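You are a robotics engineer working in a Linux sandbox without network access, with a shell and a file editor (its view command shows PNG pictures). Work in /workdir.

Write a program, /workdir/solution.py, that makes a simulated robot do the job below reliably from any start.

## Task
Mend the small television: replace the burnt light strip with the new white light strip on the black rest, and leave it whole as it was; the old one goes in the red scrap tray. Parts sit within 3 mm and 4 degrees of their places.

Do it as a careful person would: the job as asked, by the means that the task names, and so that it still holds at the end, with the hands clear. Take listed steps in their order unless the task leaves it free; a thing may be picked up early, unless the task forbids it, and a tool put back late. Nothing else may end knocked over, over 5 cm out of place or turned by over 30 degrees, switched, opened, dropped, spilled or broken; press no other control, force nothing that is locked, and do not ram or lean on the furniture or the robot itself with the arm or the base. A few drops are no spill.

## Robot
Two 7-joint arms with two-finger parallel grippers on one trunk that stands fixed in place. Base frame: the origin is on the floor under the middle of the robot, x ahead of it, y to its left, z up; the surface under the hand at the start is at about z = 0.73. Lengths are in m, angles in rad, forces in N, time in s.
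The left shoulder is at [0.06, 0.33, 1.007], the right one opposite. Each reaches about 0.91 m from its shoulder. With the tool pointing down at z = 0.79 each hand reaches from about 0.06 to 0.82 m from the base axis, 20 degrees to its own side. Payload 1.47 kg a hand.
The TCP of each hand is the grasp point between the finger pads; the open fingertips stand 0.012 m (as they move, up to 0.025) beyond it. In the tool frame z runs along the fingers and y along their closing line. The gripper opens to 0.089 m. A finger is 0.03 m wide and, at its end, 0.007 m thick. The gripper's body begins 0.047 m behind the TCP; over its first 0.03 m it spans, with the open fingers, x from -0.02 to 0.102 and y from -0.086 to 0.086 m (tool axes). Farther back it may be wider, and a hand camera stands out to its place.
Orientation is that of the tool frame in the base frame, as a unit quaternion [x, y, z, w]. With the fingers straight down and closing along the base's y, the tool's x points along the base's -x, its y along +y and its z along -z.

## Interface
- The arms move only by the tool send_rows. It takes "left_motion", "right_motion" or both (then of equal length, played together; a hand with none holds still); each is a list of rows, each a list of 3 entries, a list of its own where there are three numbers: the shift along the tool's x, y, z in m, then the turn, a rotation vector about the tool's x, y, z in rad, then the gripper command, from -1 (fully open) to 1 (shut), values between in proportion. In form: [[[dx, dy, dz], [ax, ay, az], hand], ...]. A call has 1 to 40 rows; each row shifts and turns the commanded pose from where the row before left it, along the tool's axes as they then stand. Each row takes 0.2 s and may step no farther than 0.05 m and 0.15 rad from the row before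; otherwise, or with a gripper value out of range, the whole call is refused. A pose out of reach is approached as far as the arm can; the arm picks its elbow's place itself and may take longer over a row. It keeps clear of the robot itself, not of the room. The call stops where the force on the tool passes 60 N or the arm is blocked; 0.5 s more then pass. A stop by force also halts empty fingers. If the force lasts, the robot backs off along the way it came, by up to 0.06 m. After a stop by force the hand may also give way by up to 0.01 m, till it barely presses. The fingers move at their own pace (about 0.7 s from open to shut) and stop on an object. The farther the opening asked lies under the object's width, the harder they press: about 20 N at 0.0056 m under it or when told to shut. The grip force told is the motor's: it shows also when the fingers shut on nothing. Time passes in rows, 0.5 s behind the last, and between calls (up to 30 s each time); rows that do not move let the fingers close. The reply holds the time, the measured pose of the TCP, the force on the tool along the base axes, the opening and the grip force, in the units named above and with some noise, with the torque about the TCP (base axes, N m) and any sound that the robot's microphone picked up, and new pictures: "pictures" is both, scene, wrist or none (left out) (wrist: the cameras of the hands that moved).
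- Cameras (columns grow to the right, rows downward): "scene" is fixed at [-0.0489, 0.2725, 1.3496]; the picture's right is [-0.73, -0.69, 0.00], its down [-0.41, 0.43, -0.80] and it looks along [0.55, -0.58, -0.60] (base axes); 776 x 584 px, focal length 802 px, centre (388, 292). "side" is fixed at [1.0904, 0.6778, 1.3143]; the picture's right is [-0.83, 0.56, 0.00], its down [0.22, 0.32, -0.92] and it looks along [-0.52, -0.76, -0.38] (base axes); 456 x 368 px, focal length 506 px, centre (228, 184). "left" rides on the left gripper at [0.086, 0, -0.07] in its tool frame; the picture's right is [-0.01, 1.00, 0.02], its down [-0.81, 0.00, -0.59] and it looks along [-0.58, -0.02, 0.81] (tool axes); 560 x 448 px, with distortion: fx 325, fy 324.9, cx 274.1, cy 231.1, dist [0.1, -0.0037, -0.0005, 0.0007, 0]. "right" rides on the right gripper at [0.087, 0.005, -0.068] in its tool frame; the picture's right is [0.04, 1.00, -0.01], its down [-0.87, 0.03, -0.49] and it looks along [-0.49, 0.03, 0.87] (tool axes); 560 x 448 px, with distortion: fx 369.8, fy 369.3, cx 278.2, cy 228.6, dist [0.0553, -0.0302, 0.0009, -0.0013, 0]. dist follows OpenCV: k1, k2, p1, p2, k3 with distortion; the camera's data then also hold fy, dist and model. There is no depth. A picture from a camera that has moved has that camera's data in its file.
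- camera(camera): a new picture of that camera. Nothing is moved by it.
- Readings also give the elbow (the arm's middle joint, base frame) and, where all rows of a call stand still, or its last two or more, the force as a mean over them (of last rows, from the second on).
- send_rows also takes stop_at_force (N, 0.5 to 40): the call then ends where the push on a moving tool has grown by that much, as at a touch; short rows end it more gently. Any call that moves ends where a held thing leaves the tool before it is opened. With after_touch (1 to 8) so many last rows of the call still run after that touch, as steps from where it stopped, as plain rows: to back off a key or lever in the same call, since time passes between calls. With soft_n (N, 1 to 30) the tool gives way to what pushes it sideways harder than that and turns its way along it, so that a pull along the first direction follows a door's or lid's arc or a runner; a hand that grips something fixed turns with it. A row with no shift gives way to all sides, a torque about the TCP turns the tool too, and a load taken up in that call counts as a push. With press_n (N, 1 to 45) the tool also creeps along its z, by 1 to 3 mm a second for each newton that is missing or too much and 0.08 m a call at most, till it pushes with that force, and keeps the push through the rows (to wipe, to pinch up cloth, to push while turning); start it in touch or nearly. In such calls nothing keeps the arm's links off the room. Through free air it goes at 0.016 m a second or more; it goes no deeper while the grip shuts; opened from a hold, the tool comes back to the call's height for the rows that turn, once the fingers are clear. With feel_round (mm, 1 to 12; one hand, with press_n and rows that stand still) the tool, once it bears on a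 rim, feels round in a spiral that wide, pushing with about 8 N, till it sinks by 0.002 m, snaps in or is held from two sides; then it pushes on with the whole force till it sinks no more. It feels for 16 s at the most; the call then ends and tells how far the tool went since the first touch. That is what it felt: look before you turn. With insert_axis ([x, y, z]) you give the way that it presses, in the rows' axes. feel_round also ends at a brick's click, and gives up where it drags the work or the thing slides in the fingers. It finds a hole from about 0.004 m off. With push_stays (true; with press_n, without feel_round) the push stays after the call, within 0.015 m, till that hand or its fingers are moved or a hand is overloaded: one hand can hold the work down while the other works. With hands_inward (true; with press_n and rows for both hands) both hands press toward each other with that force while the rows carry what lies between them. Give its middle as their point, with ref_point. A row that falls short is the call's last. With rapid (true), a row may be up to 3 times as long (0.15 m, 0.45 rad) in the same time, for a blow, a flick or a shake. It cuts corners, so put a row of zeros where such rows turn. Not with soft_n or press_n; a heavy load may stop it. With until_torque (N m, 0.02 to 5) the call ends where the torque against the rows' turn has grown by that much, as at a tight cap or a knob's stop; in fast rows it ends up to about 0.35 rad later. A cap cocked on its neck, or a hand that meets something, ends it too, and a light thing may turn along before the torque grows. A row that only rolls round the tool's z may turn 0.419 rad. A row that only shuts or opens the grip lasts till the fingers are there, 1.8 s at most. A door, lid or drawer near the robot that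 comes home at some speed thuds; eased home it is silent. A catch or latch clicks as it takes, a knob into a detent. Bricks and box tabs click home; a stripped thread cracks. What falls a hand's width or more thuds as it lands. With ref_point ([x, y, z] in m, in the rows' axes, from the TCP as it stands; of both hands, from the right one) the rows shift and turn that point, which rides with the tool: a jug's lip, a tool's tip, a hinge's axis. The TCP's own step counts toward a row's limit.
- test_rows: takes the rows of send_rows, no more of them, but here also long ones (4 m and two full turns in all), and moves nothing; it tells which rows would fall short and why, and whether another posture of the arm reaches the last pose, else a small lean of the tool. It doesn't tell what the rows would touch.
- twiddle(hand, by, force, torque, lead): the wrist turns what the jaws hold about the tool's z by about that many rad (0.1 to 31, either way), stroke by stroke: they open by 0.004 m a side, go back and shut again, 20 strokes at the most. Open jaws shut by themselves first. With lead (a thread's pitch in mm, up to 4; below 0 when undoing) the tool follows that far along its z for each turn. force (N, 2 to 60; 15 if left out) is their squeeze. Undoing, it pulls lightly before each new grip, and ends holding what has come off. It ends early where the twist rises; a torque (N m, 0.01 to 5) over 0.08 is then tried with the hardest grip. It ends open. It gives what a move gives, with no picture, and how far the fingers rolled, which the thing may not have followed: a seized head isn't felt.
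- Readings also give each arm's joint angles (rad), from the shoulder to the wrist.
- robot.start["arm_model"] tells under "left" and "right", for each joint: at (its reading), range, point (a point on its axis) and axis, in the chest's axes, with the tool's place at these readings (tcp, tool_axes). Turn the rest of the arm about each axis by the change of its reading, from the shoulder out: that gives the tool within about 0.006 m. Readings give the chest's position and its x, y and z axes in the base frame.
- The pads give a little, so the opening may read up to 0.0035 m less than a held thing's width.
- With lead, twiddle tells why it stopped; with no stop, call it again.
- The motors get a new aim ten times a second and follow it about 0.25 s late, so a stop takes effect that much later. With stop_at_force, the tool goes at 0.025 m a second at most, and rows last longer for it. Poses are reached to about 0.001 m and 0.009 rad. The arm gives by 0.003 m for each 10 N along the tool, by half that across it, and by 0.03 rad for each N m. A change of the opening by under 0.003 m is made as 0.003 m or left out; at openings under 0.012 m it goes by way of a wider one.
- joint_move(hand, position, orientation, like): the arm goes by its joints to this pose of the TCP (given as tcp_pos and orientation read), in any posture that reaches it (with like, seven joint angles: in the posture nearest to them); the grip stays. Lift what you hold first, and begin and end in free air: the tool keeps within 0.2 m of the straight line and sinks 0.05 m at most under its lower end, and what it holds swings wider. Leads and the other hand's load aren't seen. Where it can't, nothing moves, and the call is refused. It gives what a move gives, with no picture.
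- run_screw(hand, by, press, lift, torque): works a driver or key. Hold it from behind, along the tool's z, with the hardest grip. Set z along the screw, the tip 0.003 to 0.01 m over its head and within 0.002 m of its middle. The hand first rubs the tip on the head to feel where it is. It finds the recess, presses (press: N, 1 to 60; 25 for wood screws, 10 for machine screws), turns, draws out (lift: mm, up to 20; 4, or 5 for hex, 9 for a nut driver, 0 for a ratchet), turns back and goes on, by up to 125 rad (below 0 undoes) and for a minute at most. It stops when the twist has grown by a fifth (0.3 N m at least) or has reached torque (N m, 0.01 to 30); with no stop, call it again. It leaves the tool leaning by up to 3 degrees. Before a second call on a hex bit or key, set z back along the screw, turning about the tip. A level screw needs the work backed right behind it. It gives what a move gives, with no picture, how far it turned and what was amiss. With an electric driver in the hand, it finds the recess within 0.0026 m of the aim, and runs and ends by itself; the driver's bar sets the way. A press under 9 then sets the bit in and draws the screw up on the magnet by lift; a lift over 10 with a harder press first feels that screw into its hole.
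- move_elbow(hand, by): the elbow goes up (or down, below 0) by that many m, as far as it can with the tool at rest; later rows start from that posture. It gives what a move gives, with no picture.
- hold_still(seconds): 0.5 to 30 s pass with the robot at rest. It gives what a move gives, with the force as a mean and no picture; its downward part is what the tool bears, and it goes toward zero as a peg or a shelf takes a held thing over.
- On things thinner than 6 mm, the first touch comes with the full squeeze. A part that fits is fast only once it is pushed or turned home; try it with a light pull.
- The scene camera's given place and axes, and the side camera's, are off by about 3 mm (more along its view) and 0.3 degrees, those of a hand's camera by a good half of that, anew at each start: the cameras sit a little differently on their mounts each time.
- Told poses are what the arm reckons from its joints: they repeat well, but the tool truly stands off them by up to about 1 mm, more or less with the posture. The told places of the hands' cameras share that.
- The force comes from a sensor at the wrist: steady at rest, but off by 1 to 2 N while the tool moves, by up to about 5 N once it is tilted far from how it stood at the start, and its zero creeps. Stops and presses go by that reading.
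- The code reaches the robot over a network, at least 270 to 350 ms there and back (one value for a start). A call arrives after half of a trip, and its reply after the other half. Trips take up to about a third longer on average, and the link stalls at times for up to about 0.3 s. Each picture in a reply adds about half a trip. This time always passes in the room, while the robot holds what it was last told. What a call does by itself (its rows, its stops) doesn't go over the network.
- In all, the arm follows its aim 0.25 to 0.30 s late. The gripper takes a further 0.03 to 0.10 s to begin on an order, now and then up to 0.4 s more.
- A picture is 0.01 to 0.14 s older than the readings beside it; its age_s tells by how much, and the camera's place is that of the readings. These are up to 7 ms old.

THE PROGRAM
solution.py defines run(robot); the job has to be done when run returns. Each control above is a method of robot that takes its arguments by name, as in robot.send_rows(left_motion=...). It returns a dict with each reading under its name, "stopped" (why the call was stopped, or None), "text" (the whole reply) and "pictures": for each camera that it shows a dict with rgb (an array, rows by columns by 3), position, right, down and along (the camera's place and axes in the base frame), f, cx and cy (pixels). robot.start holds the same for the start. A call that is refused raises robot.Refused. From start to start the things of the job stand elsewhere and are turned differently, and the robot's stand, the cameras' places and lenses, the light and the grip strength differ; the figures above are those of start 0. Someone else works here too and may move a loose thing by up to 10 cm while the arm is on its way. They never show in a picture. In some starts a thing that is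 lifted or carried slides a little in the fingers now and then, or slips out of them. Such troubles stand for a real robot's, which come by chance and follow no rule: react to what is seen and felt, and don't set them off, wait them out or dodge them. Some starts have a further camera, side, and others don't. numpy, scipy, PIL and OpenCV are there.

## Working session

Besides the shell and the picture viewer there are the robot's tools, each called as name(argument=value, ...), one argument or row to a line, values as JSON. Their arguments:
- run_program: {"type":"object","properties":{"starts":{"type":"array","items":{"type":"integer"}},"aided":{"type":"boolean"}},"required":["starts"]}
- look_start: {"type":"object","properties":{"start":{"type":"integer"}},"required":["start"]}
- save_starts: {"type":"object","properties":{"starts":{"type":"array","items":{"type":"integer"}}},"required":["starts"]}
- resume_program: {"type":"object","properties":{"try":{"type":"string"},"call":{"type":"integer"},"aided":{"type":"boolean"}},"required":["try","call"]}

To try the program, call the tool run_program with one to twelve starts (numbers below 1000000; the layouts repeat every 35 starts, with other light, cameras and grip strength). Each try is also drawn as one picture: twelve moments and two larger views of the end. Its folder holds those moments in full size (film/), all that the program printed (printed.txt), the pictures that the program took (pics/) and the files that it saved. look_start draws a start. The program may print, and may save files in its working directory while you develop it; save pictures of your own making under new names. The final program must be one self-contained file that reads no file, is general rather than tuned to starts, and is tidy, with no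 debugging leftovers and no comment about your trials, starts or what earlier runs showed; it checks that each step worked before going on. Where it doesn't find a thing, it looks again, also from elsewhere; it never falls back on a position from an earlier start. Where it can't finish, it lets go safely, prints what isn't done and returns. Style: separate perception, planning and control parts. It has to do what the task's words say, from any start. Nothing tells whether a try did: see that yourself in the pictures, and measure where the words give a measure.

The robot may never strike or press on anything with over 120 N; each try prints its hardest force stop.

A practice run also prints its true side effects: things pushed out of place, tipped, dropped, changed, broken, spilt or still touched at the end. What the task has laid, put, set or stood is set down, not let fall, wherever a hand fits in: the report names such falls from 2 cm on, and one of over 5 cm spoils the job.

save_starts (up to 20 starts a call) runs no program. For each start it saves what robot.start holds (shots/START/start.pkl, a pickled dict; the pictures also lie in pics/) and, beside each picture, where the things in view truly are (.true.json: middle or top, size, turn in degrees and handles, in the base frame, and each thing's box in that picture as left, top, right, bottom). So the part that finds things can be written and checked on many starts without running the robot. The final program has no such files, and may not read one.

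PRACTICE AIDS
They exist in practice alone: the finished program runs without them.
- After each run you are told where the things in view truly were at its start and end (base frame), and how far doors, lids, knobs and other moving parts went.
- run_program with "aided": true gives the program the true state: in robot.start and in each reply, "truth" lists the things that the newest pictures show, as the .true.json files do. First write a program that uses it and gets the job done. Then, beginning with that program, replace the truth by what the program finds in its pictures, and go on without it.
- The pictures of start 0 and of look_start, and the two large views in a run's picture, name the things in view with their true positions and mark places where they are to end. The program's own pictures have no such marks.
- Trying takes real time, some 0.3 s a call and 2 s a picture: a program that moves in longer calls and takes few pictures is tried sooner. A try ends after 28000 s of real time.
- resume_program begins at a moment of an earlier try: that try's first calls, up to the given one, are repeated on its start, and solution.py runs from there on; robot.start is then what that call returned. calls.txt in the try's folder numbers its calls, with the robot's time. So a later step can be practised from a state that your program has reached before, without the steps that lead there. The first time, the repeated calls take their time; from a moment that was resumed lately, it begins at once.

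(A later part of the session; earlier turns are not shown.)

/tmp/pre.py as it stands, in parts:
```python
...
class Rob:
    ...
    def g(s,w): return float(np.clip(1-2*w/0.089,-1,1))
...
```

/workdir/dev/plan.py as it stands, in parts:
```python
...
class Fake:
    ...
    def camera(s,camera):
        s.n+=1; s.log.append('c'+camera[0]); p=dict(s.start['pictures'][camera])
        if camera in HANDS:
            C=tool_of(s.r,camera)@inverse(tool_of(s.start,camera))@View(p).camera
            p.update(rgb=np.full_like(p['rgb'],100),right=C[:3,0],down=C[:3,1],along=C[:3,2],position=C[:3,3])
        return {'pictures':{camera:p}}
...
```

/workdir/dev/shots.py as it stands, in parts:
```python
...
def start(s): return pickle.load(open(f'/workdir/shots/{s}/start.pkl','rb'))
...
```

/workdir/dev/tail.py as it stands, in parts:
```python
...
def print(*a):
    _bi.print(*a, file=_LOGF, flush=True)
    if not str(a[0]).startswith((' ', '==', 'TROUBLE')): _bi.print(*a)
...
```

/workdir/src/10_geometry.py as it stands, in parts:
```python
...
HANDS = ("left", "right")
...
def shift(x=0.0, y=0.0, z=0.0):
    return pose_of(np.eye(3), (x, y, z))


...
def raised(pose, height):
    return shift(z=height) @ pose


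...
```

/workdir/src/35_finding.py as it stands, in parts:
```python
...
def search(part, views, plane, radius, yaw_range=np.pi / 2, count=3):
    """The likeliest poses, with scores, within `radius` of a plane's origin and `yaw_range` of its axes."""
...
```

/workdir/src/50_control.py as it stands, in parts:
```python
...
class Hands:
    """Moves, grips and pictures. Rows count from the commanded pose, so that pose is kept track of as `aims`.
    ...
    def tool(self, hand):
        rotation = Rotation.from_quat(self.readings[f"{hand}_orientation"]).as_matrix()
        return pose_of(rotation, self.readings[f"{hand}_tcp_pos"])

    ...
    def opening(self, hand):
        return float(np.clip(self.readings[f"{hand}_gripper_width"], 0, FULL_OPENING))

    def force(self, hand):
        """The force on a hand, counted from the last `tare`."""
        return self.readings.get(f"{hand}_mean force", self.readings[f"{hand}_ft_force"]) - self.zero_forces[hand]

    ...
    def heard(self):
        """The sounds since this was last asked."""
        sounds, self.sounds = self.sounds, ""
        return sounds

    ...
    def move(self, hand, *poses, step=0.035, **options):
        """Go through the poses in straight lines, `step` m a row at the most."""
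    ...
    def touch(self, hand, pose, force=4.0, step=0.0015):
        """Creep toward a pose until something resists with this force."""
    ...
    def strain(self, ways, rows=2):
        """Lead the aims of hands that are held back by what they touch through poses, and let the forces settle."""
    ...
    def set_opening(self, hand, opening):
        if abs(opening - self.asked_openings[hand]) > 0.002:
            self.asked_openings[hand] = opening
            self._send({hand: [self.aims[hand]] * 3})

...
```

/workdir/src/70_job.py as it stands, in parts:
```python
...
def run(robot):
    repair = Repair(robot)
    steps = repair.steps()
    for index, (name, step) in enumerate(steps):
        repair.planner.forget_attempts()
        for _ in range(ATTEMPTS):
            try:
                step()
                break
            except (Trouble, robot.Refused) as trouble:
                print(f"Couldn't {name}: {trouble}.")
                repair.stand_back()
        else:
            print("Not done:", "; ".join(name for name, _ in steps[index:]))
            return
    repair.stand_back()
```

View /tmp/m.png

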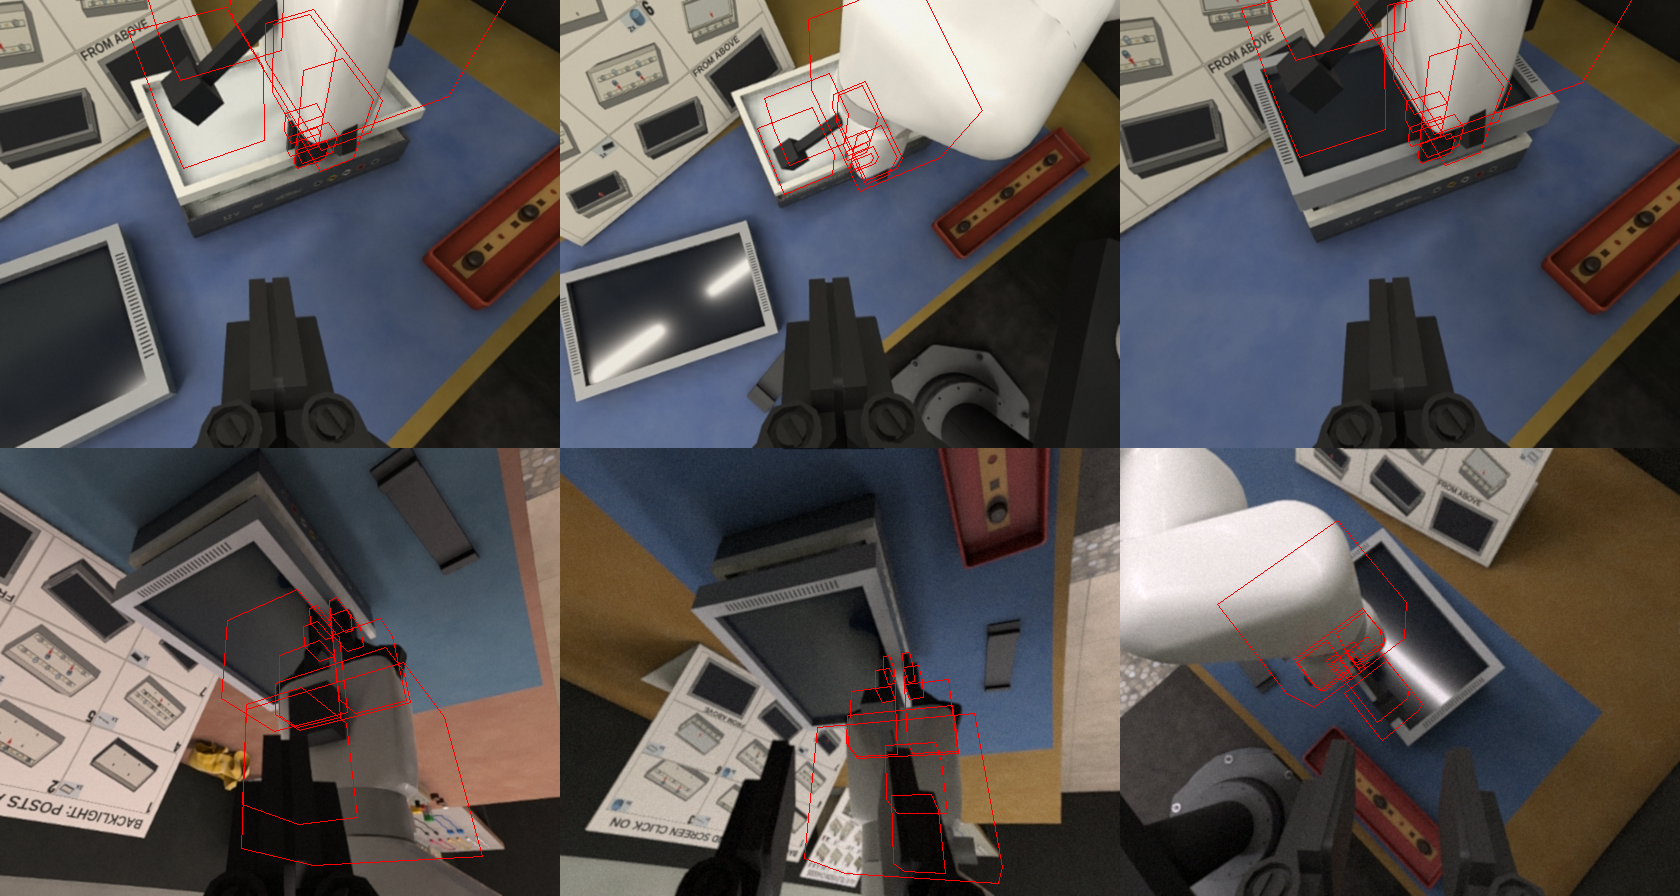

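```bash
cd /workdir && for d in runs/05[0-2]_* runs/047_*; do n=$(grep -c "Couldn't" $d/printed.txt); [ $n -gt 0 ] && echo "$(basename $d): $(grep "Couldn't" $d/printed.txt | sort | uniq -c | sed "s/Couldn't//" | tr -s ' ' | tr '\n' ';' | cut -c1-330)"; done; cat > /tmp/a.py <<'EOF'
import glob,re,os,numpy as np
for d in sorted(glob.glob('/workdir/runs/04[6-9]_*')+glob.glob('/workdir/runs/053_*')):
    if not os.path.exists(d+'/log.txt'): continue
    L=open(d+'/log.txt').read().split('\n'); out=[]; mx=(0,0,0); k=0
    for i,l in enumerate(L):
        if l.startswith('          r p'):
            fs=[np.array(eval(re.search(r' F(\[.*?\])',x)[1])) for x in (L[i-1],l)]
            f=min(fs,key=lambda f:f[2]); k+=1
            if -f[2]>mx[0]: mx=(-f[2],np.hypot(*f[:2]),max(g[2] for g in fs))
            if 'pop' in L[i-1] or 'left the' in L[i-1]:
                out.append('%s P%.0f L%.0f D%.0f k%d'%('pop' if 'pop' in L[i-1] else 'SLIP',*mx,k)); mx=(0,0,0); k=-1
    print(os.path.basename(d)[9:],' | '.join(out),end=';  ')
EOF
python /tmp/a.py
```

```text
050_start702:  1 put back the screen: the screen doesn't show where it should be.;
050_start705:  1 find the television: it can't be measured from here.;
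050_start710:  1 put back the screen: the screen doesn't go into its seat.;
051_start715:  1 put back the screen: the screen isn't between the fingers.;
051_start717:  1 put back the screen: the diffuser has been moved.; 2 put back the screen: the screen isn't between the fingers.; 1 put back the screen: the screen was stopped on its way.;
051_start719:  1 put back the diffuser: the diffuser isn't between the fingers.; 1 put back the screen: the screen isn't between the fingers.; 1 put the burnt strip in the scrap tray: the burnt strip isn't between the fingers.;
051_start721:  1 find the television: it can't be measured from here.;
052_start724:  1 find the television: it can't be measured from here.; 1 put back the screen: something lies where the screen is to go.;
052_start725:  1 put back the screen: the screen isn't between the fingers.; 1 put back the screen: the screen was stopped on its way.;
052_start728:  1 find the television: it can't be measured from here.;
052_start729:  1 put back the screen: the screen doesn't show where it should be.;
052_start732:  1 put back the screen: the screen doesn't show where it should be.; 2 take off the screen: its catch doesn't let go.;
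052_start734:  7 put the burnt strip in the scrap tray: the burnt strip is nowhere to be seen.; 1 put the burnt strip in the scrap tray: the burnt strip isn't between the fingers.; 1 take off the screen: the screen isn't between the fingers.;
047_start75:  1 put back the diffuser: the diffuser isn't between the fingers.;
047_start76:  1 fit the new strip: the left hand can't make way.; 1 press on the second post: the post doesn't click.; 1 take off the screen: the left hand can't make way.;
047_start77:  1 put back the diffuser: the diffuser doesn't go into its seat.;
047_start78:  1 take off the screen: the screen isn't between the fingers.;
047_start81:  1 press on the first post: the post doesn't click.;
51 pop P1 L3 D-0 k1;  52 pop P10 L8 D7 k9;  55 pop P5 L3 D2 k5;  57 pop P4 L4 D0 k3;  58 pop P1 L4 D1 k1;  60 pop P1 L2 D-1 k1;  61 pop P6 L2 D0 k3;  62 pop P5 L3 D1 k2;  64 pop P1 L2 D0 k1;  66 pop P10 L9 D4 k9;  68 pop P9 L9 D4 k9;  69 pop P7 L2 D2 k2;  64 pop P1 L2 D1 k1;  75 pop P7 L3 D2 k4;  76 pop P8 L4 D3 k2;  77 pop P6 L2 D1 k2;  78 pop P7 L3 D1 k2;  81 pop P1 L2 D-0 k1;  86 pop P10 L7 D2 k8;  87 pop P10 L9 D5 k11;  88 pop P1 L2 D1 k1;  89 pop P12 L8 D5 k7;  90 pop P2 L3 D-0 k1;  91 pop P8 L3 D3 k3;  110 pop P12 L5 D2 k3;  111 pop P11 L5 D3 k3;  145 pop P10 L11 D6 k11;  146 pop P12 L5 D3 k4;  62 pop P5 L4 D0 k4;  75 pop P7 L3 D2 k4;  76 pop P9 L4 D1 k3;  89 pop P12 L8 D5 k6;  710 pop P13 L7 D5 k3;  717 pop P8 L3 D2 k3;  724 pop P16 L15 D11 k5;  725 pop P1 L1 D1 k1;  732 SLIP P16 L20 D12 k10 | SLIP P15 L19 D12 k9 | SLIP P13 L15 D9 k7 | SLIP P15 L21 D12 k9 | SLIP P17 L23 D14 k9 | pop P11 L13 D7 k4;  734 pop P2 L3 D2 k1;  
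```

```bash
cd /workdir && awk '/== step 9/{f=1;n++} n==3{exit} f' runs/053_start734/log.txt | sed -e 's/q3=[-0-9.]* q7=[-0-9.]*//' -e 's/size 1.0501//' | cut -c1-150 | awk '/short/{s++} s<3 || s>11' | head -90
```

```text
== step 9 press on the first post: call 145 t309 cpu 30
  146 send_ r2 t311 p[0.5903, 0.0237, 0.8627] F[0.2, -0.2, -0.5] w0.0304  
  147 joint r t313 p[0.6116, 0.1151, 0.8629] F[0.5, -0.1, -0.2] w0.0304  
  148 send_ r2 t314 p[0.6113, 0.1149, 0.8216] F[0.3, -0.1, 0.1] w0.0304  
  149 look right
     saw case [0.63  0.032 0.76 ] [12.7 -0.  -0. ]  n82 1.00 moved [ 0.3 -0.3 -0. ] ERR [ 1. -2. -1.] 0.7
     saw post [0.6125 0.1139 0.7323] [12.5 -0.  -0. ]  n38 1.00 moved [ 0.2 -0.8 -0. ] ERR [ 0.5 -2.1 -1.1] -0.5
  150 send_ r2 t316 p[0.6133, 0.1138, 0.7796] F[0.0, -0.2, 0.4] w0.0304  
  151 send_ r12 t320 p[0.6133, 0.1141, 0.7617] F[0.2, -0.1, -0.1] w0.0304  
  152 send_ r2 t321 p[0.6136, 0.1143, 0.7624] F[0.23, -0.03, 0.38] w0.0144  
  153 send_ r6 t323 p[0.5801, 0.0687, 0.7776] F[0.0, -0.1, -0.2] w0.0144  
  154 send_ r1 t324 p[0.5813, 0.0697, 0.7752] F[-0.3, 0.1, 0.0] w0.0144  
  155 send_ r11 t327 p[0.5822, 0.0702, 0.771] F[0.4, 0.0, 1.3] w0.0144  ['touch']
     short post 6.1
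  156 send_ r21 t332 p[0.5819, 0.0695, 0.7706] F[1.34, 0.59, 3.03] w0.0144  
  157 send_ r21 t337 p[0.5821, 0.0705, 0.7701] F[-1.64, -0.98, 5.45] w0.0144  
  158 send_ r21 t342 p[0.5816, 0.0704, 0.7693] F[-0.78, -0.86, 7.63] w0.0144  
  159 send_ r21 t347 p[0.5813, 0.0707, 0.7688] F[-1.78, -1.45, 9.25] w0.0144  
  160 send_ r21 t352 p[0.5813, 0.0706, 0.7677] F[-0.81, 0.08, 9.48] w0.0144  
  161 send_ r21 t358 p[0.5811, 0.0706, 0.7631] F[-0.1, 0.01, 6.41] w0.0140  
  162 send_ r21 t363 p[0.5816, 0.0709, 0.7627] F[0.22, -0.33, 8.45] w0.0140  
  163 send_ r21 t368 p[0.5812, 0.0711, 0.7623] F[-1.87, -0.35, 11.42] w0.0140  
  164 send_ r21 t373 p[0.5806, 0.0712, 0.7622] F[-1.29, -0.28, 12.25] w0.0140  
  165 send_ r21 t378 p[0.5808, 0.0714, 0.761] F[-2.25, -2.41, 15.41] w0.0140  
  166 send_ r6 t380 p[0.5809, 0.0713, 0.7619] F[-0.64, 0.38, 3.44] w0.0140  
  167 send_ r21 t386 p[0.5816, 0.07, 0.7653] F[0.12, 0.05, -0.15] w0.0140  
  168 send_ r21 t391 p[0.5815, 0.0705, 0.7665] F[0.17, 0.14, -0.1] w0.0140  
  169 send_ r6 t393 p[0.613, 0.1148, 0.7784] F[-0.1, 0.2, 0.7] w0.0140  
  170 send_ r1 t394 p[0.6135, 0.1143, 0.7779] F[0.1, 0.2, -0.1] w0.0140  
  171 send_ r15 t398 p[0.613, 0.1143, 0.7588] F[0.3, 0.1, 0.4] w0.0140  ['touch']
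     short post -2.9
  172 send_ r2 t399 p[0.613, 0.1143, 0.7588] F[0.19, 0.01, 0.05] w0.0289  
  173 send_ r3 t401 p[0.613, 0.114, 0.8187] F[0.3, 0.4, 0.0] w0.0289  
  174 look right
     saw post [0.6133 0.1097 0.7316] [12.5 -0.1  0.1]  n38 1.00 moved [ 0.5 -4.3 -0. ] ERR [ 1.3 -3.3 -1.7] -8.5
TROUBLE press on the first post -> the post doesn't click
Couldn't press on the first post: the post doesn't click.
  175 send_ l9 t405 p[0.358, 0.3604, 1.0585] F[-0.1, -0.5, 0.3] w0.0285  
  176 send_ r2 t407 p[0.6131, 0.1141, 0.863] F[-0.1, 0.5, -0.6] w0.0289  
  177 joint r t410 p[0.3581, -0.3003, 1.0579] F[0.3, 0.1, -0.2] w0.0289  
== step 9 press on the first post: call 177 t410 cpu 31
  178 joint l t413 p[0.6134, 0.1096, 0.8632] F[0.0, -0.3, 0.1] w0.0285  
  179 send_ l2 t414 p[0.6133, 0.1096, 0.8216] F[-0.1, -0.5, 0.4] w0.0285  
  180 look left
     saw case [0.6277 0.0349 0.7583] [12.3 -0.  -0. ]  n99 1.00 moved [-2.3  2.9 -1.6] ERR [-1.3  0.9 -2.6] 0.3
     saw post [0.6111 0.1134 0.7316] [12.5 -0.1  0.1]  n38 1.00 moved [-2.3  3.7  0. ] ERR [-0.9  0.4 -1.7] -8.5
  181 send_ l2 t416 p[0.6112, 0.1132, 0.7789] F[0.1, -0.5, 0.4] w0.0285  
  182 send_ l12 t420 p[0.6114, 0.1136, 0.7615] F[-0.1, -0.4, 0.3] w0.0285  
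  183 send_ l2 t421 p[0.6114, 0.1136, 0.7614] F[-0.08, -0.31, 0.36] w0.0144  
  184 send_ l6 t424 p[0.5787, 0.0726, 0.7754] F[-0.4, -0.6, 0.4] w0.0144  
  185 send_ l1 t425 p[0.5785, 0.0722, 0.7735] F[0.1, -0.2, 0.2] w0.0144  
  186 send_ l11 t427 p[0.5792, 0.072, 0.7698] F[0.1, 0.0, 1.2] w0.0144  ['touch']
     short post 6.8
  214 send_ l2 t470 p[0.5781, 0.073, 0.7735] F[0.0, -0.2, -0.2] w0.0144  
  215 send_ l12 t472 p[0.5793, 0.0721, 0.7695] F[-0.1, -0.4, 1.2] w0.0144  ['touch']
     short post 6.6
  216 send_ l21 t477 p[0.5792, 0.0722, 0.769] F[0.84, -0.85, 3.31] w0.0144  
  217 send_ l21 t482 p[0.5795, 0.072, 0.7686] F[0.66, -0.39, 4.86] w0.0144  
  218 send_ l21 t487 p[0.5804, 0.0712, 0.7676] F[-0.08, 0.36, 6.76] w0.0144  
  219 send_ l21 t492 p[0.5806, 0.0716, 0.7666] F[-0.05, -0.42, 8.0] w0.0144  
  220 send_ l21 t498 p[0.5812, 0.0716, 0.7658] F[-0.02, 0.0, 9.78] w0.0144  
  221 send_ l21 t503 p[0.5814, 0.0712, 0.765] F[-0.88, -0.1, 11.05] w0.0144  
  222 send_ l21 t508 p[0.5816, 0.0713, 0.7641] F[-0.52, 0.46, 13.06] w0.0144  
  223 send_ l21 t513 p[0.5819, 0.0711, 0.7629] F[-1.32, 0.44, 14.63] w0.0144  
  224 send_ l21 t518 p[0.5823, 0.071, 0.7618] F[0.73, -1.31, 13.49] w0.0140  
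  225 send_ l21 t523 p[0.5831, 0.0706, 0.7597] F[1.34, -1.48, 12.95] w0.0140  
  226 send_ l21 t529 p[0.5839, 0.0706, 0.7594] F[-0.32, -0.66, 16.66] w0.0140  
  227 send_ l6 t531 p[0.5806, 0.0718, 0.7608] F[3.38, -1.67, 1.28] w0.0140  
  228 send_ l21 t536 p[0.5788, 0.073, 0.7643] F[-0.35, -0.23, 0.35] w0.0140  
  229 send_ l6 t538 p[0.6118, 0.113, 0.7756] F[-0.3, -0.6, 0.0] w0.0140  
  230 send_ l1 t539 p[0.6115, 0.1137, 0.7755] F[-0.3, -0.1, -0.1] w0.0140  
  231 send_ l14 t543 p[0.6122, 0.1137, 0.7579] F[-0.5, -0.1, 0.4] w0.0140  ['touch']
     short post -3.4
  232 send_ l2 t545 p[0.6122, 0.1136, 0.7578] F[-0.52, -0.23, 0.14] w0.0289  
  233 send_ l3 t546 p[0.6109, 0.114, 0.8173] F[-0.7, -0.3, 0.0] w0.0289  
  234 look left
     MISSED post [0.6207 0.1072 0.7315] [12.5 -0.2  0.2]  n21 0.46 moved [ 9.6 -6.4 -0.1] ERR [-4.3  2.2  0.1] 42.5
     MISSED post [0.6206 0.1072 0.731 ] [12.5  0.  -0. ]  n19 0.42 moved [-0.   0.1  0. ] ERR [-4.4  2.2 -0.3] 42.5
  235 send_ l2 t549 p[0.5579, 0.1343, 0.8424] F[-0.4, -0.3, 0.3] w0.0289  
  236 look left
     MISSED post [0.6112 0.1136 0.7315] [12.5 -0.2  0.2]  n0 0.00 moved [0. 0. 0.] ERR [-13.8   8.6   0.2] 42.5
     MISSED post [0.6243 0.105  0.731 ] [12.5 -0.  -0. ]  n22 0.50 moved [ 0.  0. -0.] ERR [-0.7 -0.  -0.3] 42.5
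  237 send_ l1 t552 p[0.5588, 0.134, 0.8628] F[-0.6, -0.3, 0.2] w0.0289  
  238 joint l t554 p[0.5771, 0.0011, 0.9661] F[-0.5, -0.3, 0.2] w0.0289  
  239 look left
     saw case [0.6243 0.036  0.7574] [12.7 -0.  -0. ]  n216 1.00 moved [-3.4  1.1 -1. ] ERR [-0.7  0.  -3.6] -0.3
  240 send_ l5 t557 p[0.5836, 0.0614, 0.8181] F[-0.4, -0.3, 0.4] w0.0289  
  241 look left
  242 send_ l11 t561 p[0.6274, 0.1019, 0.8371] F[-0.5, -0.1, 0.0] w0.0289  
  243 look left
```

```bash
cd /workdir && awk '/== step 5/{f=1} /== step 7/{exit} f' runs/053_start734/log.txt | sed -e 's/q3=[-0-9.]* q7=[-0-9.]*//' -e 's/size 1.0501//' | cut -c1-130 | grep -E "21 t|step"; echo; awk '/== step 9/{f=1} /== step 11/{exit} f' runs/053_start724/log.txt | sed -e 's/q3=[-0-9.]* q7=[-0-9.]*//' | cut -c1-130 | grep -E "[lr]21 t|step"; sed -n 160,168p runs/053_start734/calls.txt | cut -c1-150; cat > solution.py <<'EOF'
import cv2
def run(robot):
    r = robot.camera(camera="right")
    cv2.imwrite("mine.png", r["pictures"]["right"]["rgb"][:, :, ::-1])
    print(robot.start["right_tcp_pos"], robot.start["right_orientation"])
    for t in r["truth"]:
        if "post" in t["name"] or "strip" in t["name"] or "case" in t["name"]:
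            print(t)
EOF
```

```text
== step 5 pull the first post: call 68 t164 cpu 25
  77 send_ l21 t184 p[0.5801, 0.074, 0.7656] F[-0.27, -0.14, -5.24] w0.0144  
  78 send_ l21 t189 p[0.5804, 0.0733, 0.769] F[-0.33, 0.17, 3.08] w0.0144  ['heard: pop']
== step 6 pull the second post: call 85 t199 cpu 26
  91 send_ l21 t214 p[0.6003, -0.0184, 0.7658] F[0.17, -0.19, -5.47] w0.0144  
  92 send_ l21 t219 p[0.6002, -0.0183, 0.7696] F[-0.23, 0.44, 2.89] w0.0144  ['heard: pop']

== step 9 press on the first post: call 150 t326 cpu 30
  188 send_ l21 t390 p[0.6387, 0.2049, 0.7743] F[-0.39, -0.29, 3.9] w0.0137  
  189 send_ l21 t396 p[0.6389, 0.205, 0.7739] F[0.28, -1.34, 5.31] w0.0137  
  190 send_ l21 t401 p[0.6394, 0.2055, 0.7732] F[-1.08, -0.2, 8.75] w0.0137  
  191 send_ l21 t406 p[0.6392, 0.2056, 0.773] F[-1.15, -0.04, 9.55] w0.0137  
  192 send_ l21 t411 p[0.6389, 0.2055, 0.7727] F[-3.57, 0.85, 13.36] w0.0137  
  193 send_ l21 t416 p[0.639, 0.2056, 0.7711] F[-1.8, 0.56, 13.52] w0.0137  
  194 send_ l21 t421 p[0.6391, 0.2058, 0.7708] F[-2.57, -0.89, 15.14] w0.0137  
  195 send_ l21 t427 p[0.6387, 0.2055, 0.7704] F[-2.08, -0.65, 17.75] w0.0137  
  196 send_ l21 t432 p[0.6391, 0.2052, 0.7676] F[-0.81, -1.07, 16.03] w0.0132  
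  197 send_ l21 t437 p[0.6392, 0.2051, 0.7671] F[-1.24, -0.82, 18.32] w0.0132  
  198 send_ l21 t442 p[0.6388, 0.205, 0.7644] F[-0.26, -1.03, 16.7] w0.0132  ['heard: snap']
== step 10 press on the second post: call 201 t447 cpu 31
  241 send_ l21 t515 p[0.6863, 0.1313, 0.7753] F[-0.66, -0.46, 4.61] w0.0137  
  242 send_ l21 t520 p[0.6859, 0.1313, 0.7749] F[0.69, -0.67, 5.48] w0.0137  
  243 send_ l21 t526 p[0.6864, 0.132, 0.7743] F[-0.95, 0.14, 8.27] w0.0137  
  244 send_ l21 t531 p[0.686, 0.1323, 0.7739] F[-2.71, 0.59, 11.44] w0.0137  
  245 send_ l21 t536 p[0.6861, 0.132, 0.7738] F[-1.9, 0.64, 12.06] w0.0137  
  246 send_ l21 t541 p[0.6861, 0.1321, 0.7721] F[-2.07, 1.1, 13.66] w0.0137  
  247 send_ l21 t546 p[0.6862, 0.1322, 0.7718] F[-0.6, -0.78, 13.84] w0.0137  
  248 send_ l21 t551 p[0.6858, 0.132, 0.771] F[-1.23, 0.82, 16.52] w0.0137  
  249 send_ l21 t556 p[0.6856, 0.1326, 0.7659] F[1.58, -0.06, 11.72] w0.0132  ['heard: snap']
160 352.4 s send_rows
161 357.6 s send_rows
162 362.6 s send_rows
163 367.8 s send_rows
164 373.0 s send_rows
165 378.1 s send_rows
166 380.4 s send_rows
167 385.5 s send_rows
168 390.6 s send_rows
```

resume_program(
  try="053_start734",
  call=162,
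  aided=true,
)

```text
start 734: the program ran to its end; ended at 363 s after 1 calls; force stops 0; side effects: bl post is still touched; picture: runs/054_start734/film.png
truly, at the start (base frame, m): small television case middle [0.63, 0.034, 0.741], turned -77.0 degrees; white light strip middle [0.451, 0.074, 0.738], turned 101.0 degrees; silver-framed screen middle [0.63, 0.034, 0.77], turned -77.0 degrees; scrap top [0.545, -0.265, 0.725], turned -79.0 degrees; red scrap tray middle [0.545, -0.265, 0.732], turned -79.0 degrees; black rest middle [0.449, 0.063, 0.727], turned -73.0 degrees
truly, at the end (base frame, m): small television case middle [0.629, 0.034, 0.741], turned -78.0 degrees; white light strip middle [0.668, 0.043, 0.738], turned -78.0 degrees; white light strip middle [0.591, 0.026, 0.738], turned 102.0 degrees; white diffuser panel middle [0.563, 0.325, 0.76], turned -3.0 degrees; silver-framed screen middle [0.564, 0.325, 0.736], turned -3.0 degrees; blue support post middle [0.657, 0.089, 0.745], turned -78.0 degrees; blue support post middle [0.581, 0.073, 0.75], turned -57.0 degrees; burnt light strip middle [0.545, -0.265, 0.73], turned -79.0 degrees; scrap top [0.546, -0.265, 0.725], turned -79.0 degrees; black rest middle [0.449, 0.063, 0.727], turned -73.0 degrees; red valve middle [0.702, 0.533, 0.762], turned -104.0 degrees; tall glass valve middle [0.763, 0.539, 0.779], turned -114.0 degrees; black metal valve middle [0.696, 0.592, 0.761], turned -44.0 degrees; backlight leaflet middle [0.855, -0.04, 0.844], turned -86.0 degrees; white cartridge fuse middle [0.757, 0.598, 0.74], turned -84.0 degrees; gold valve middle [0.69, 0.652, 0.762], turned -74.0 degrees
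[0.5816, 0.0707, 0.7628] [0.626, 0.78, 0.005, -0.001]
{'name': 'small television case', 'centre': [0.629, 0.034, 0.741], 'size': [0.269, 0.167, 0.04], 'yaw': -78.0, 'tilt': 0, 'foot_top_z': [0.721, 0.761]}
{'name': 'white light strip', 'centre': [0.668, 0.043, 0.738], 'size': [0.23, 0.019, 0.01], 'yaw': -78.0, 'tilt': 0, 'foot_top_z': [0.734, 0.743]}
{'name': 'white light strip', 'centre': [0.591, 0.026, 0.738], 'size': [0.23, 0.019, 0.01], 'yaw': 102.0, 'tilt': 0, 'foot_top_z': [0.734, 0.743]}
{'name': 'blue support post', 'centre': [0.657, 0.089, 0.745], 'size': [0.015, 0.015, 0.019], 'yaw': -78.0, 'tilt': 0, 'foot_top_z': [0.735, 0.755]}
{'name': 'blue support post', 'centre': [0.581, 0.073, 0.75], 'size': [0.015, 0.015, 0.019], 'yaw': -57.0, 'tilt': 9, 'foot_top_z': [0.739, 0.761]}
```

```bash
cd /workdir && cat > dev/posts.py <<'EOF'
import glob,re,os,sys,numpy as np
for d in sorted(sum((glob.glob('/workdir/runs/%s_*'%a) for a in sys.argv[1:]),[])):
    if not os.path.exists(d+'/log.txt'): continue
    out={}; step=None; size=''
    for l in open(d+'/log.txt'):
        m=re.match(r'== step (\d+)',l)
        if m: step=int(m[1]); cur=out.setdefault((step,len(out)),dict(f=[],s=[],ok='',z=[])); continue
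        if step not in (5,6,9,10): continue
        if 'size' in l: size=re.search(r'size (\S+)',l)[1][:5]
        if re.search(r'send_ [lr](19|21) t',l) and 'touch' not in l:
            cur['f'].append(eval(re.search(r' F(\[.*?\])',l)[1])[2]); cur['z'].append(eval(re.search(r' p(\[.*?\])',l)[1])[2])
        if 'short' in l: cur['s'].append(float(l.split()[-1]))
        if 'snap' in l or 'pop' in l: cur['ok']='!'
    t=[]
    for (s,_),c in out.items():
        if s in (5,6) and c['f']: t.append('pull %d:%.0f%s'%(len(c['f']),-min(c['f']),c['ok']))
        if s in (9,10) and c['s']: t.append('| sh %dx %.1f push %d:%.0f%s'%(len(c['s']),c['s'][min(len(c['s'])-1,10)],len(c['f']),max(c['f']+[0]),c['ok']))
    print(os.path.basename(d).ljust(13),size,' '.join(t))
EOF
python dev/posts.py 046 048 049 053
```

```text
046_start51   1.003 pull 2:2! pull 1:-2! | sh 1x 4.2 push 3:3! | sh 1x 4.1 push 3:3!
046_start52   0.996 pull 2:5! pull 2:5! | sh 1x 5.6 push 7:10! | sh 11x 6.7 push 10:17!
046_start55   0.966 pull 3:2! pull 2:2! | sh 1x 4.9 push 3:5! | sh 3x 4.4 push 4:6!
046_start57   0.946 pull 1:-0! pull 1:-0! | sh 1x 2.7 push 2:0! | sh 1x 1.1 push 0:0!
046_start58   1.085 pull 1:-2! pull 1:0! | sh 1x 4.0 push 3:3! | sh 1x 3.4 push 2:3!
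046_start60   1.057 pull 1:0! pull 1:0! | sh 1x -0.9 push 0:0! | sh 1x 2.5 push 2:0!
046_start61   0.952 pull 2:4! pull 2:4! | sh 11x 7.9 push 9:17! | sh 11x 7.1 push 9:16!
046_start62   0.983 pull 1:-0! pull 1:-1! | sh 1x -1.3 push 0:0! | sh 1x 2.6 push 2:1!
046_start64   0.954 pull 1:-1! pull 1:-1!
046_start66   0.926 pull 1:-1! pull 1:-1! | sh 1x 4.9 push 3:3! | sh 1x 4.7 push 3:4!
046_start68   1.018 pull 3:4! pull 3:4! | sh 1x 5.5 push 6:10! | sh 11x 6.6 push 9:16!
046_start69   1.038 pull 2:5! pull 2:5! | sh 1x 5.4 push 3:3! | sh 1x 4.3 push 3:4!
048_start64   0.954 pull 1:-1! pull 1:-3! | sh 1x 4.9 push 3:5! | sh 9x 5.4 push 3:4!
048_start75   1.036 pull 1:-0! pull 1:-0!
048_start76   1.045 pull 1:-3! pull 1:-2! | sh 1x 5.7 push 4:7! | sh 8x -1.5 push 9:13 | sh 11x 7.2 push 7:14!
048_start77   0.980 pull 1:-0! pull 1:-0! | sh 1x 3.1 push 2:0! | sh 1x 2.9 push 2:1!
048_start78   0.937 pull 1:-0! pull 1:-0! | sh 1x 1.8 push 1:0! | sh 1x 2.9 push 2:0!
048_start81   0.985 pull 1:-0! pull 1:0! | sh 1x 4.2 push 3:3! | sh 1x 3.8 push 3:3!
048_start86   1.009 pull 1:0! pull 1:-0! | sh 1x 4.6 push 3:3! | sh 1x 4.2 push 3:3!
048_start87   1.004 pull 2:3! pull 3:4! | sh 1x 4.6 push 3:3! | sh 1x 4.9 push 3:3!
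048_start88   0.993 pull 1:-3! pull 1:-0! | sh 1x 4.9 push 5:7! | sh 1x 4.3 push 3:3!
048_start89   1.028 pull 1:-3! pull 1:-3! | sh 1x 5.5 push 5:8! | sh 2x -0.6 push 20:38 | sh 1x 5.1 push 4:5!
048_start90   0.977 pull 1:-1! pull 1:0! | sh 1x 4.6 push 3:3! | sh 1x 0.2 push 0:0!
048_start91   0.953 pull 3:3! pull 4:3! | sh 1x 5.2 push 4:5! | sh 1x 4.6 push 3:4!
049_start110  1.037 pull 1:-3! pull 1:-2! | sh 4x 5.9 push 6:11! | sh 1x 5.8 push 8:12!
049_start111  1.030 pull 1:-0! pull 1:0! | sh 1x 3.5 push 2:2! | sh 1x 3.6 push 2:0!
049_start145  1.038 pull 1:-0! pull 1:-0! | sh 1x 2.9 push 2:0! | sh 1x 2.0 push 1:0!
049_start146  1.041 pull 1:-3! pull 1:-3! | sh 1x 5.8 push 5:10! | sh 1x 4.7 push 5:8!
049_start62   0.981 pull 1:-1! pull 1:-1! | sh 1x -0.4 push 0:0! | sh 1x -0.5 push 0:0!
049_start75   1.037 pull 1:-0! pull 1:-0! | sh 1x 4.0 push 2:0! | sh 1x 2.4 push 2:0!
049_start76   1.041 pull 1:-2! pull 1:-1! | sh 1x 5.7 push 4:7! | sh 1x 6.0 push 8:12!
049_start89   1.027 pull 1:-3! pull 1:-1! | sh 1x 5.4 push 5:8! | sh 1x 5.3 push 4:6!
053_start710  1.058 pull 1:-2! pull 1:-1! | sh 1x 5.3 push 3:3! | sh 1x 4.7 push 3:3!
053_start717  1.000 pull 1:-1! pull 1:-0! | sh 1x 4.7 push 2:2! | sh 1x -0.2 push 0:0!
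053_start724  0.968 pull 2:6! pull 2:5! | sh 11x 6.5 push 11:18! | sh 11x 6.3 push 9:17!
053_start725  1.056 pull 1:-0! pull 1:-0! | sh 1x 3.7 push 3:3! | sh 1x 2.9 push 2:0!
053_start732  0.992 pull 1:-0! pull 1:-3! | sh 1x 4.6 push 2:1! | sh 1x 5.0 push 3:5!
053_start734  1.050 pull 2:5! pull 2:5! | sh 2x -2.9 push 12:15 | sh 12x 6.6 push 12:17
```

```bash
cd /workdir && ls runs/043*/ | head -5; grep -E "send_|TROUBLE|post" runs/043*/log.txt | sed -e 's/q3=[-0-9.]* q7=[-0-9.]*//' | cut -c1-130 | head -50; cat dev/mk.py; cat > /tmp/x.py <<'EOF'

def run(robot):
    H = Hands.__new__(Hands)
    H.robot, H.readings = robot, dict(robot.start)
    H.aims = {h: H.tool(h) for h in HANDS}; H.asked_openings = {"left": 0.0285, "right": 0.0}
    H.zero_forces, H.sounds = {h: np.zeros(3) for h in HANDS}, ""
    h = "right"
    def tell(tag, pic=True):
        t = ""
        if pic:
            r = robot.camera(camera=h); cv2.imwrite("mine_%s.png" % tag, r["pictures"][h]["rgb"][:, :, ::-1])
            t = [(x["centre"], x["tilt"], x["foot_top_z"]) for x in r["truth"] if "post" in x["name"] and x["centre"][0] < 0.62 and x["centre"][1] > 0.03]
        print(tag, H.tool(h)[:3, 3].round(4), np.round(H.force(h), 1), H.opening(h), H.heard(), t)
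    tell("a")
    start = H.aims[h]
    for k in range(3):
        H.strain({h: [raised(start, -0.002 * (k + 1))]}); tell("b%d" % k, k == 2)
    H.strain({h: [raised(start, H.tool(h)[2, 3] - start[2, 3])]}, rows=3); tell("c")
    H.set_opening(h, 0.02); tell("d")
    H.move(h, raised(start, 0.014)); tell("e")
    H.set_opening(h, 0.008); tell("f")
    H.touch(h, raised(start, 0.002)); tell("g")
    for k in range(14):
        H.strain({h: [raised(H.aims[h], -0.002)]})
        done = "snap" in H.sounds
        tell("h%d" % k, done or k % 3 == 2)
        if done: break
    H.move(h, raised(start, 0.04)); tell("i")
EOF
cat src/10* src/20* src/50* /tmp/x.py > solution.py
```

```text
calls.txt
film
film.png
log.txt
pics
== step 10 press on the second post: call 214 t0 cpu 1
  215 send_ r4 t466 p[0.6796, -0.182, 0.8403] F[0.7, -0.2, 0.0] w0.0275  
     saw post [ 0.6791 -0.1822  0.7516] [-8.1 -0.  -0. ] size 0.9961 n38 1.00 moved [-0.4 -0.1 -0. ] ERR [ 0.1 -0.2  0.7] 0.9
  217 send_ r2 t468 p[0.6793, -0.1816, 0.7989] F[0.1, -0.1, 0.8] w0.0275  
  218 send_ r13 t472 p[0.6791, -0.1819, 0.78] F[0.3, 0.2, 0.4] w0.0275  
  219 send_ r2 t473 p[0.6792, -0.1819, 0.7802] F[0.2, 0.18, 0.42] w0.0140  
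  220 send_ r6 t475 p[0.7221, -0.1531, 0.7955] F[-0.1, 0.1, 0.3] w0.0140  
  221 send_ r1 t476 p[0.7219, -0.1534, 0.7914] F[-0.1, 0.1, 0.4] w0.0140  
  222 send_ r11 t478 p[0.7224, -0.1532, 0.7885] F[0.3, 0.0, 1.1] w0.0140  ['touch']
     short post 6.5
  223 send_ r2 t480 p[0.7222, -0.1532, 0.7923] F[0.1, 0.0, 0.2] w0.0140  
  224 send_ r1 t481 p[0.7247, -0.1534, 0.792] F[0.1, 0.1, 0.3] w0.0140  
  225 send_ r11 t483 p[0.7248, -0.1533, 0.7886] F[0.2, 0.1, 0.8] w0.0140  ['touch']
     short post 6.6
  226 send_ r2 t484 p[0.7245, -0.1532, 0.7924] F[0.2, 0.1, 0.2] w0.0140  
  227 send_ r1 t485 p[0.7199, -0.1524, 0.7921] F[0.2, -0.6, -0.2] w0.0140  
  228 send_ r11 t487 p[0.7209, -0.1522, 0.7884] F[0.4, 0.0, 1.2] w0.0140  ['touch']
     short post 6.4
  229 send_ r2 t488 p[0.7197, -0.1521, 0.7926] F[0.1, -0.1, 0.0] w0.0140  
  230 send_ r1 t490 p[0.7226, -0.1509, 0.7921] F[0.2, 0.1, 0.1] w0.0140  
  231 send_ r11 t492 p[0.7231, -0.151, 0.7888] F[-0.2, -0.1, 1.3] w0.0140  ['touch']
     short post 6.8
  232 send_ r2 t493 p[0.7227, -0.1513, 0.7922] F[0.0, 0.1, 0.0] w0.0140  
  233 send_ r1 t494 p[0.7222, -0.1554, 0.7923] F[0.1, 0.0, 0.0] w0.0140  
  234 send_ r11 t496 p[0.7227, -0.155, 0.7885] F[0.4, 0.1, 1.3] w0.0140  ['touch']
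     short post 6.5
  235 send_ r2 t498 p[0.722, -0.1552, 0.7926] F[0.1, 0.0, 0.1] w0.0140  
  236 send_ r1 t499 p[0.7246, -0.1506, 0.7918] F[0.0, 0.0, 0.1] w0.0140  
  237 send_ r11 t501 p[0.7244, -0.1513, 0.7889] F[0.2, 0.0, 0.6] w0.0140  ['touch']
     short post 6.9
  238 send_ r2 t502 p[0.7243, -0.1512, 0.7927] F[0.0, -0.1, 0.2] w0.0140  
  239 send_ r2 t504 p[0.72, -0.1545, 0.7928] F[-0.1, 0.1, 0.1] w0.0140  
  240 send_ r11 t505 p[0.7205, -0.1548, 0.789] F[0.3, 0.4, 0.5] w0.0140  ['touch']
     short post 7.0
  241 send_ r2 t507 p[0.7204, -0.155, 0.793] F[0.1, -0.1, 0.2] w0.0140  
  242 send_ r1 t508 p[0.7236, -0.1549, 0.7919] F[0.2, 0.0, -0.1] w0.0140  
  243 send_ r11 t510 p[0.7239, -0.1547, 0.7887] F[0.4, 0.3, 0.6] w0.0140  ['touch']
     short post 6.7
  244 send_ r2 t511 p[0.7238, -0.155, 0.7928] F[0.3, 0.1, 0.1] w0.0140  
  245 send_ r2 t512 p[0.7209, -0.1506, 0.7921] F[-0.2, 0.0, 0.4] w0.0140  
  246 send_ r11 t514 p[0.7216, -0.1509, 0.7885] F[0.2, -0.2, 0.9] w0.0140  ['touch']
     short post 6.5
  247 send_ r2 t516 p[0.7208, -0.1508, 0.7924] F[-0.1, -0.1, -0.2] w0.0140  
  248 send_ r1 t517 p[0.7218, -0.1531, 0.7915] F[0.1, 0.0, 0.0] w0.0140  
  249 send_ r11 t519 p[0.7228, -0.1529, 0.7885] F[0.3, -0.1, 0.9] w0.0140  ['touch']
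     short post 6.5
  250 send_ r2 t520 p[0.7223, -0.1531, 0.7924] F[-0.1, 0.1, -0.1] w0.0140  
  251 send_ r21 t525 p[0.7225, -0.153, 0.7975] F[0.13, 0.1, 0.13] w0.0140  
  252 send_ r6 t527 p[0.6791, -0.1824, 0.7957] F[0.3, 0.0, 0.4] w0.0140  
  253 send_ r1 t529 p[0.6787, -0.1823, 0.7948] F[0.3, -0.1, 0.2] w0.0140  
import glob,sys
s='\n\n\n'.join(open(f).read().strip('\n') for f in sorted(glob.glob('/workdir/src/[1-5]*.py')))+'\n'
a=s.index('        pictures = robot.start["pictures"]\n        self.mounts'); b=s.index('    def tool(self, hand)')
s=s[:a]+'\n'+s[b:]
open('/workdir/solution.py','w').write(s+open('/tmp/x.py').read())
```

resume_program(
  try="053_start734",
  call=155,
  aided=true,
)

```text
start 734: the program ran to its end; ended at 377 s after 35 calls; force stops 0; side effects: none; picture: runs/055_start734/film.png
truly, at the start (base frame, m): small television case middle [0.63, 0.034, 0.741], turned -77.0 degrees; white light strip middle [0.451, 0.074, 0.738], turned 101.0 degrees; silver-framed screen middle [0.63, 0.034, 0.77], turned -77.0 degrees; scrap top [0.545, -0.265, 0.725], turned -79.0 degrees; red scrap tray middle [0.545, -0.265, 0.732], turned -79.0 degrees; black rest middle [0.449, 0.063, 0.727], turned -73.0 degrees
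truly, at the end (base frame, m): small television case middle [0.626, 0.032, 0.741], turned -77.0 degrees; white light strip middle [0.665, 0.042, 0.738], turned -77.0 degrees; white light strip middle [0.587, 0.023, 0.738], turned 103.0 degrees; white diffuser panel middle [0.563, 0.325, 0.76], turned -3.0 degrees; silver-framed screen middle [0.564, 0.325, 0.736], turned -3.0 degrees; blue support post middle [0.654, 0.087, 0.745], turned -77.0 degrees; blue support post middle [0.675, -0.004, 0.745], turned -77.0 degrees; blue support post middle [0.6, 0.067, 0.741], turned 146.0 degrees; burnt light strip middle [0.545, -0.265, 0.73], turned -79.0 degrees; scrap top [0.546, -0.265, 0.725], turned -79.0 degrees; black rest middle [0.449, 0.063, 0.727], turned -73.0 degrees; red valve middle [0.702, 0.533, 0.762], turned -104.0 degrees; tall glass valve middle [0.763, 0.539, 0.779], turned -114.0 degrees; black metal valve middle [0.696, 0.592, 0.761], turned -44.0 degrees; backlight leaflet middle [0.855, -0.04, 0.844], turned -86.0 degrees; white cartridge fuse middle [0.757, 0.598, 0.74], turned -84.0 degrees
a [0.5822 0.0703 0.771 ] [0.4 0.  1.3] 0.0144  [([0.581, 0.072, 0.752], 0, [0.742, 0.762])]
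b0 [0.5814 0.0701 0.7708] [0.4 0.  3. ] 0.0144  
b1 [0.5818 0.0702 0.7703] [ 0.  -0.3  5.4] 0.0144  
b2 [0.5819 0.0703 0.7701] [-1.  -1.2  7.2] 0.0144  [([0.581, 0.072, 0.751], 0, [0.741, 0.76])]
c [0.5813 0.07   0.7708] [0.8 0.6 2. ] 0.0144  [([0.58, 0.072, 0.752], 0, [0.742, 0.761])]
d [0.5814 0.07   0.7698] [0.3 0.1 0.2] 0.0195  [([0.58, 0.072, 0.752], 1, [0.743, 0.762])]
e [0.5809 0.0694 0.7837] [-0.1  0.  -0.4] 0.0195  [([0.58, 0.072, 0.752], 1, [0.743, 0.762])]
f [0.5812 0.0698 0.7842] [-0.  -0.  -0.2] 0.007  [([0.58, 0.072, 0.752], 1, [0.743, 0.762])]
g [0.5822 0.0702 0.7825] [ 0.2 -0.1  1. ] 0.0074  [([0.581, 0.072, 0.752], 2, [0.742, 0.762])]
h0 [0.5814 0.07   0.7823] [0.4 0.  2.8] 0.0074  
h1 [0.5821 0.0706 0.7816] [-0.2 -0.2  4.7] 0.0082  
h2 [0.5825 0.071  0.7811] [-0.4 -0.2  6.2] 0.0086  [([0.582, 0.073, 0.751], 4, [0.74, 0.761])]
h3 [0.5821 0.0715 0.7804] [-0.6  0.4  8.2] 0.0086  
h4 [0.5826 0.0727 0.7801] [-1.4  0.8  9.8] 0.0086  
h5 [0.5832 0.0731 0.7801] [-1.1  0.6 11.8] 0.0082  [([0.582, 0.074, 0.75], 17, [0.737, 0.762])]
h6 [0.5845 0.0732 0.7799] [-1.   0.6 13.6] 0.0074  
h7 [0.5853 0.0735 0.7795] [ 0.   1.1 15.2] 0.0086  
h8 [0.5855 0.0735 0.7793] [ 0.6  0.8 16.4] 0.009  [([0.584, 0.074, 0.748], 33, [0.735, 0.761])]
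h9 [0.588  0.0751 0.7764] [ 5.2  4.5 13.2] 0.009  
h10 [0.5882 0.0742 0.7731] [ 7.4  4.6 11.8] 0.0086  
h11 [0.5884 0.0742 0.773 ] [ 4.9  2.5 15. ] 0.0082  [([0.589, 0.078, 0.742], 90, [0.732, 0.751])]
h12 [0.5884 0.0742 0.7729] [ 3.3  1.2 18.1] 0.0086  
h13 [0.5886 0.0742 0.7729] [ 2.   0.1 21.2] 0.0086  
i [0.5822 0.0701 0.8114] [-0.3 -0.2  0.4] 0.007  [([0.6, 0.067, 0.741], 90, [0.732, 0.75])]
```

```bash
cd /workdir && python - <<'EOF'
s=open('/tmp/x.py').read()
i=s.index('    tell("a")')
open('/tmp/x0.py','w').write(s[:i])
EOF
cat > /tmp/x1.py <<'EOF'
    tell("a")
    start = H.aims[h]
    H.set_opening(h, 0.02)
    H.move(h, raised(start, 0.014))
    H.set_opening(h, 0.008); tell("f")
    H.touch(h, raised(start, 0.002)); tell("g")
    for k in range(16):
        drift = H.tool(h)[:2, 3] - start[:2, 3]
        H.strain({h: [shift(*-drift, -0.002) @ H.aims[h]]})
        done = "snap" in H.sounds
        tell("h%d" % k, done or k % 3 == 2)
        if done: break
    H.strain({h: [raised(start, H.tool(h)[2, 3] - start[2, 3])]}, rows=3)
    H.move(h, raised(start, 0.04)); tell("i")
EOF
cat src/10* src/20* src/50* /tmp/x0.py /tmp/x1.py > solution.py
```

```text
(no output)
```

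resume_program(
  try="053_start734",
  call=155,
  aided=true,
)

```text
start 734: the program ran to its end; ended at 371 s after 30 calls; force stops 0; side effects: none; picture: runs/056_start734/film.png
truly, at the start (base frame, m): small television case middle [0.63, 0.034, 0.741], turned -77.0 degrees; white light strip middle [0.451, 0.074, 0.738], turned 101.0 degrees; silver-framed screen middle [0.63, 0.034, 0.77], turned -77.0 degrees; scrap top [0.545, -0.265, 0.725], turned -79.0 degrees; red scrap tray middle [0.545, -0.265, 0.732], turned -79.0 degrees; black rest middle [0.449, 0.063, 0.727], turned -73.0 degrees
truly, at the end (base frame, m): small television case middle [0.629, 0.034, 0.741], turned -78.0 degrees; white light strip middle [0.668, 0.043, 0.738], turned -78.0 degrees; white light strip middle [0.591, 0.026, 0.738], turned 102.0 degrees; white diffuser panel middle [0.563, 0.325, 0.76], turned -3.0 degrees; silver-framed screen middle [0.564, 0.325, 0.736], turned -3.0 degrees; blue support post middle [0.658, 0.088, 0.745], turned -78.0 degrees; blue support post middle [0.678, -0.003, 0.745], turned -78.0 degrees; blue support post middle [0.58, 0.071, 0.745], turned -82.0 degrees; burnt light strip middle [0.545, -0.265, 0.73], turned -79.0 degrees; scrap top [0.546, -0.265, 0.725], turned -79.0 degrees; black rest middle [0.449, 0.063, 0.727], turned -73.0 degrees; red valve middle [0.702, 0.533, 0.762], turned -104.0 degrees; tall glass valve middle [0.763, 0.539, 0.779], turned -114.0 degrees; black metal valve middle [0.696, 0.592, 0.761], turned -44.0 degrees; backlight leaflet middle [0.855, -0.04, 0.844], turned -86.0 degrees; white cartridge fuse middle [0.757, 0.598, 0.74], turned -84.0 degrees
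a [0.5822 0.0703 0.771 ] [0.4 0.  1.3] 0.0144  [([0.581, 0.072, 0.752], 0, [0.742, 0.762])]
f [0.5812 0.0697 0.7844] [ 0.1  0.1 -0.2] 0.007  [([0.581, 0.072, 0.752], 1, [0.743, 0.762])]
g [0.582  0.0706 0.7828] [ 0.  -0.1  1.2] 0.0074  [([0.581, 0.072, 0.752], 2, [0.742, 0.762])]
h0 [0.5817 0.0693 0.7821] [ 0.1 -0.2  3.2] 0.0082  
h1 [0.5827 0.0708 0.7815] [-0.8 -0.3  5. ] 0.0082  
h2 [0.5824 0.0714 0.7812] [-0.4  0.5  6.4] 0.0086  [([0.582, 0.073, 0.751], 6, [0.74, 0.761])]
h3 [0.5825 0.0713 0.7807] [-0.9  1.   8.3] 0.0086  
h4 [0.5819 0.0711 0.7801] [-0.7  1.3 10. ] 0.009  
h5 [0.5823 0.0706 0.7799] [-1.8  1.1 12.7] 0.009  [([0.582, 0.072, 0.75], 7, [0.739, 0.761])]
h6 [0.584  0.0701 0.78  ] [-1.4  0.7 14.9] 0.0082  
h7 [0.5831 0.0705 0.7797] [ 0.5  1.  16.1] 0.0086  
h8 [0.5828 0.0713 0.7793] [-0.1  1.2 18.2] 0.009  [([0.582, 0.073, 0.749], 16, [0.737, 0.761])]
h9 [0.5816 0.0709 0.7783] [-0.4  1.4 19.3] 0.0094  
h10 [0.5818 0.071  0.7782] [-2.2  0.8 21.8] 0.0094  
h11 [0.582  0.0709 0.7778] [-4.   0.6 24.5] 0.0094  [([0.581, 0.073, 0.748], 14, [0.736, 0.76])]
h12 [0.582  0.0707 0.7776] [-4.8  1.  26.8] 0.0094  
h13 [0.5822 0.0707 0.7774] [-5.9  0.2 28.7] 0.0094  
h14 [0.581  0.0688 0.7735] [-8.7 -2.8 28.8] 0.0113 snap [([0.58, 0.071, 0.745], 0, [0.735, 0.754])]
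i [0.5812 0.0694 0.8093] [ 0.1 -0.1 -0.3] 0.0082  [([0.58, 0.071, 0.745], 0, [0.735, 0.754])]
```

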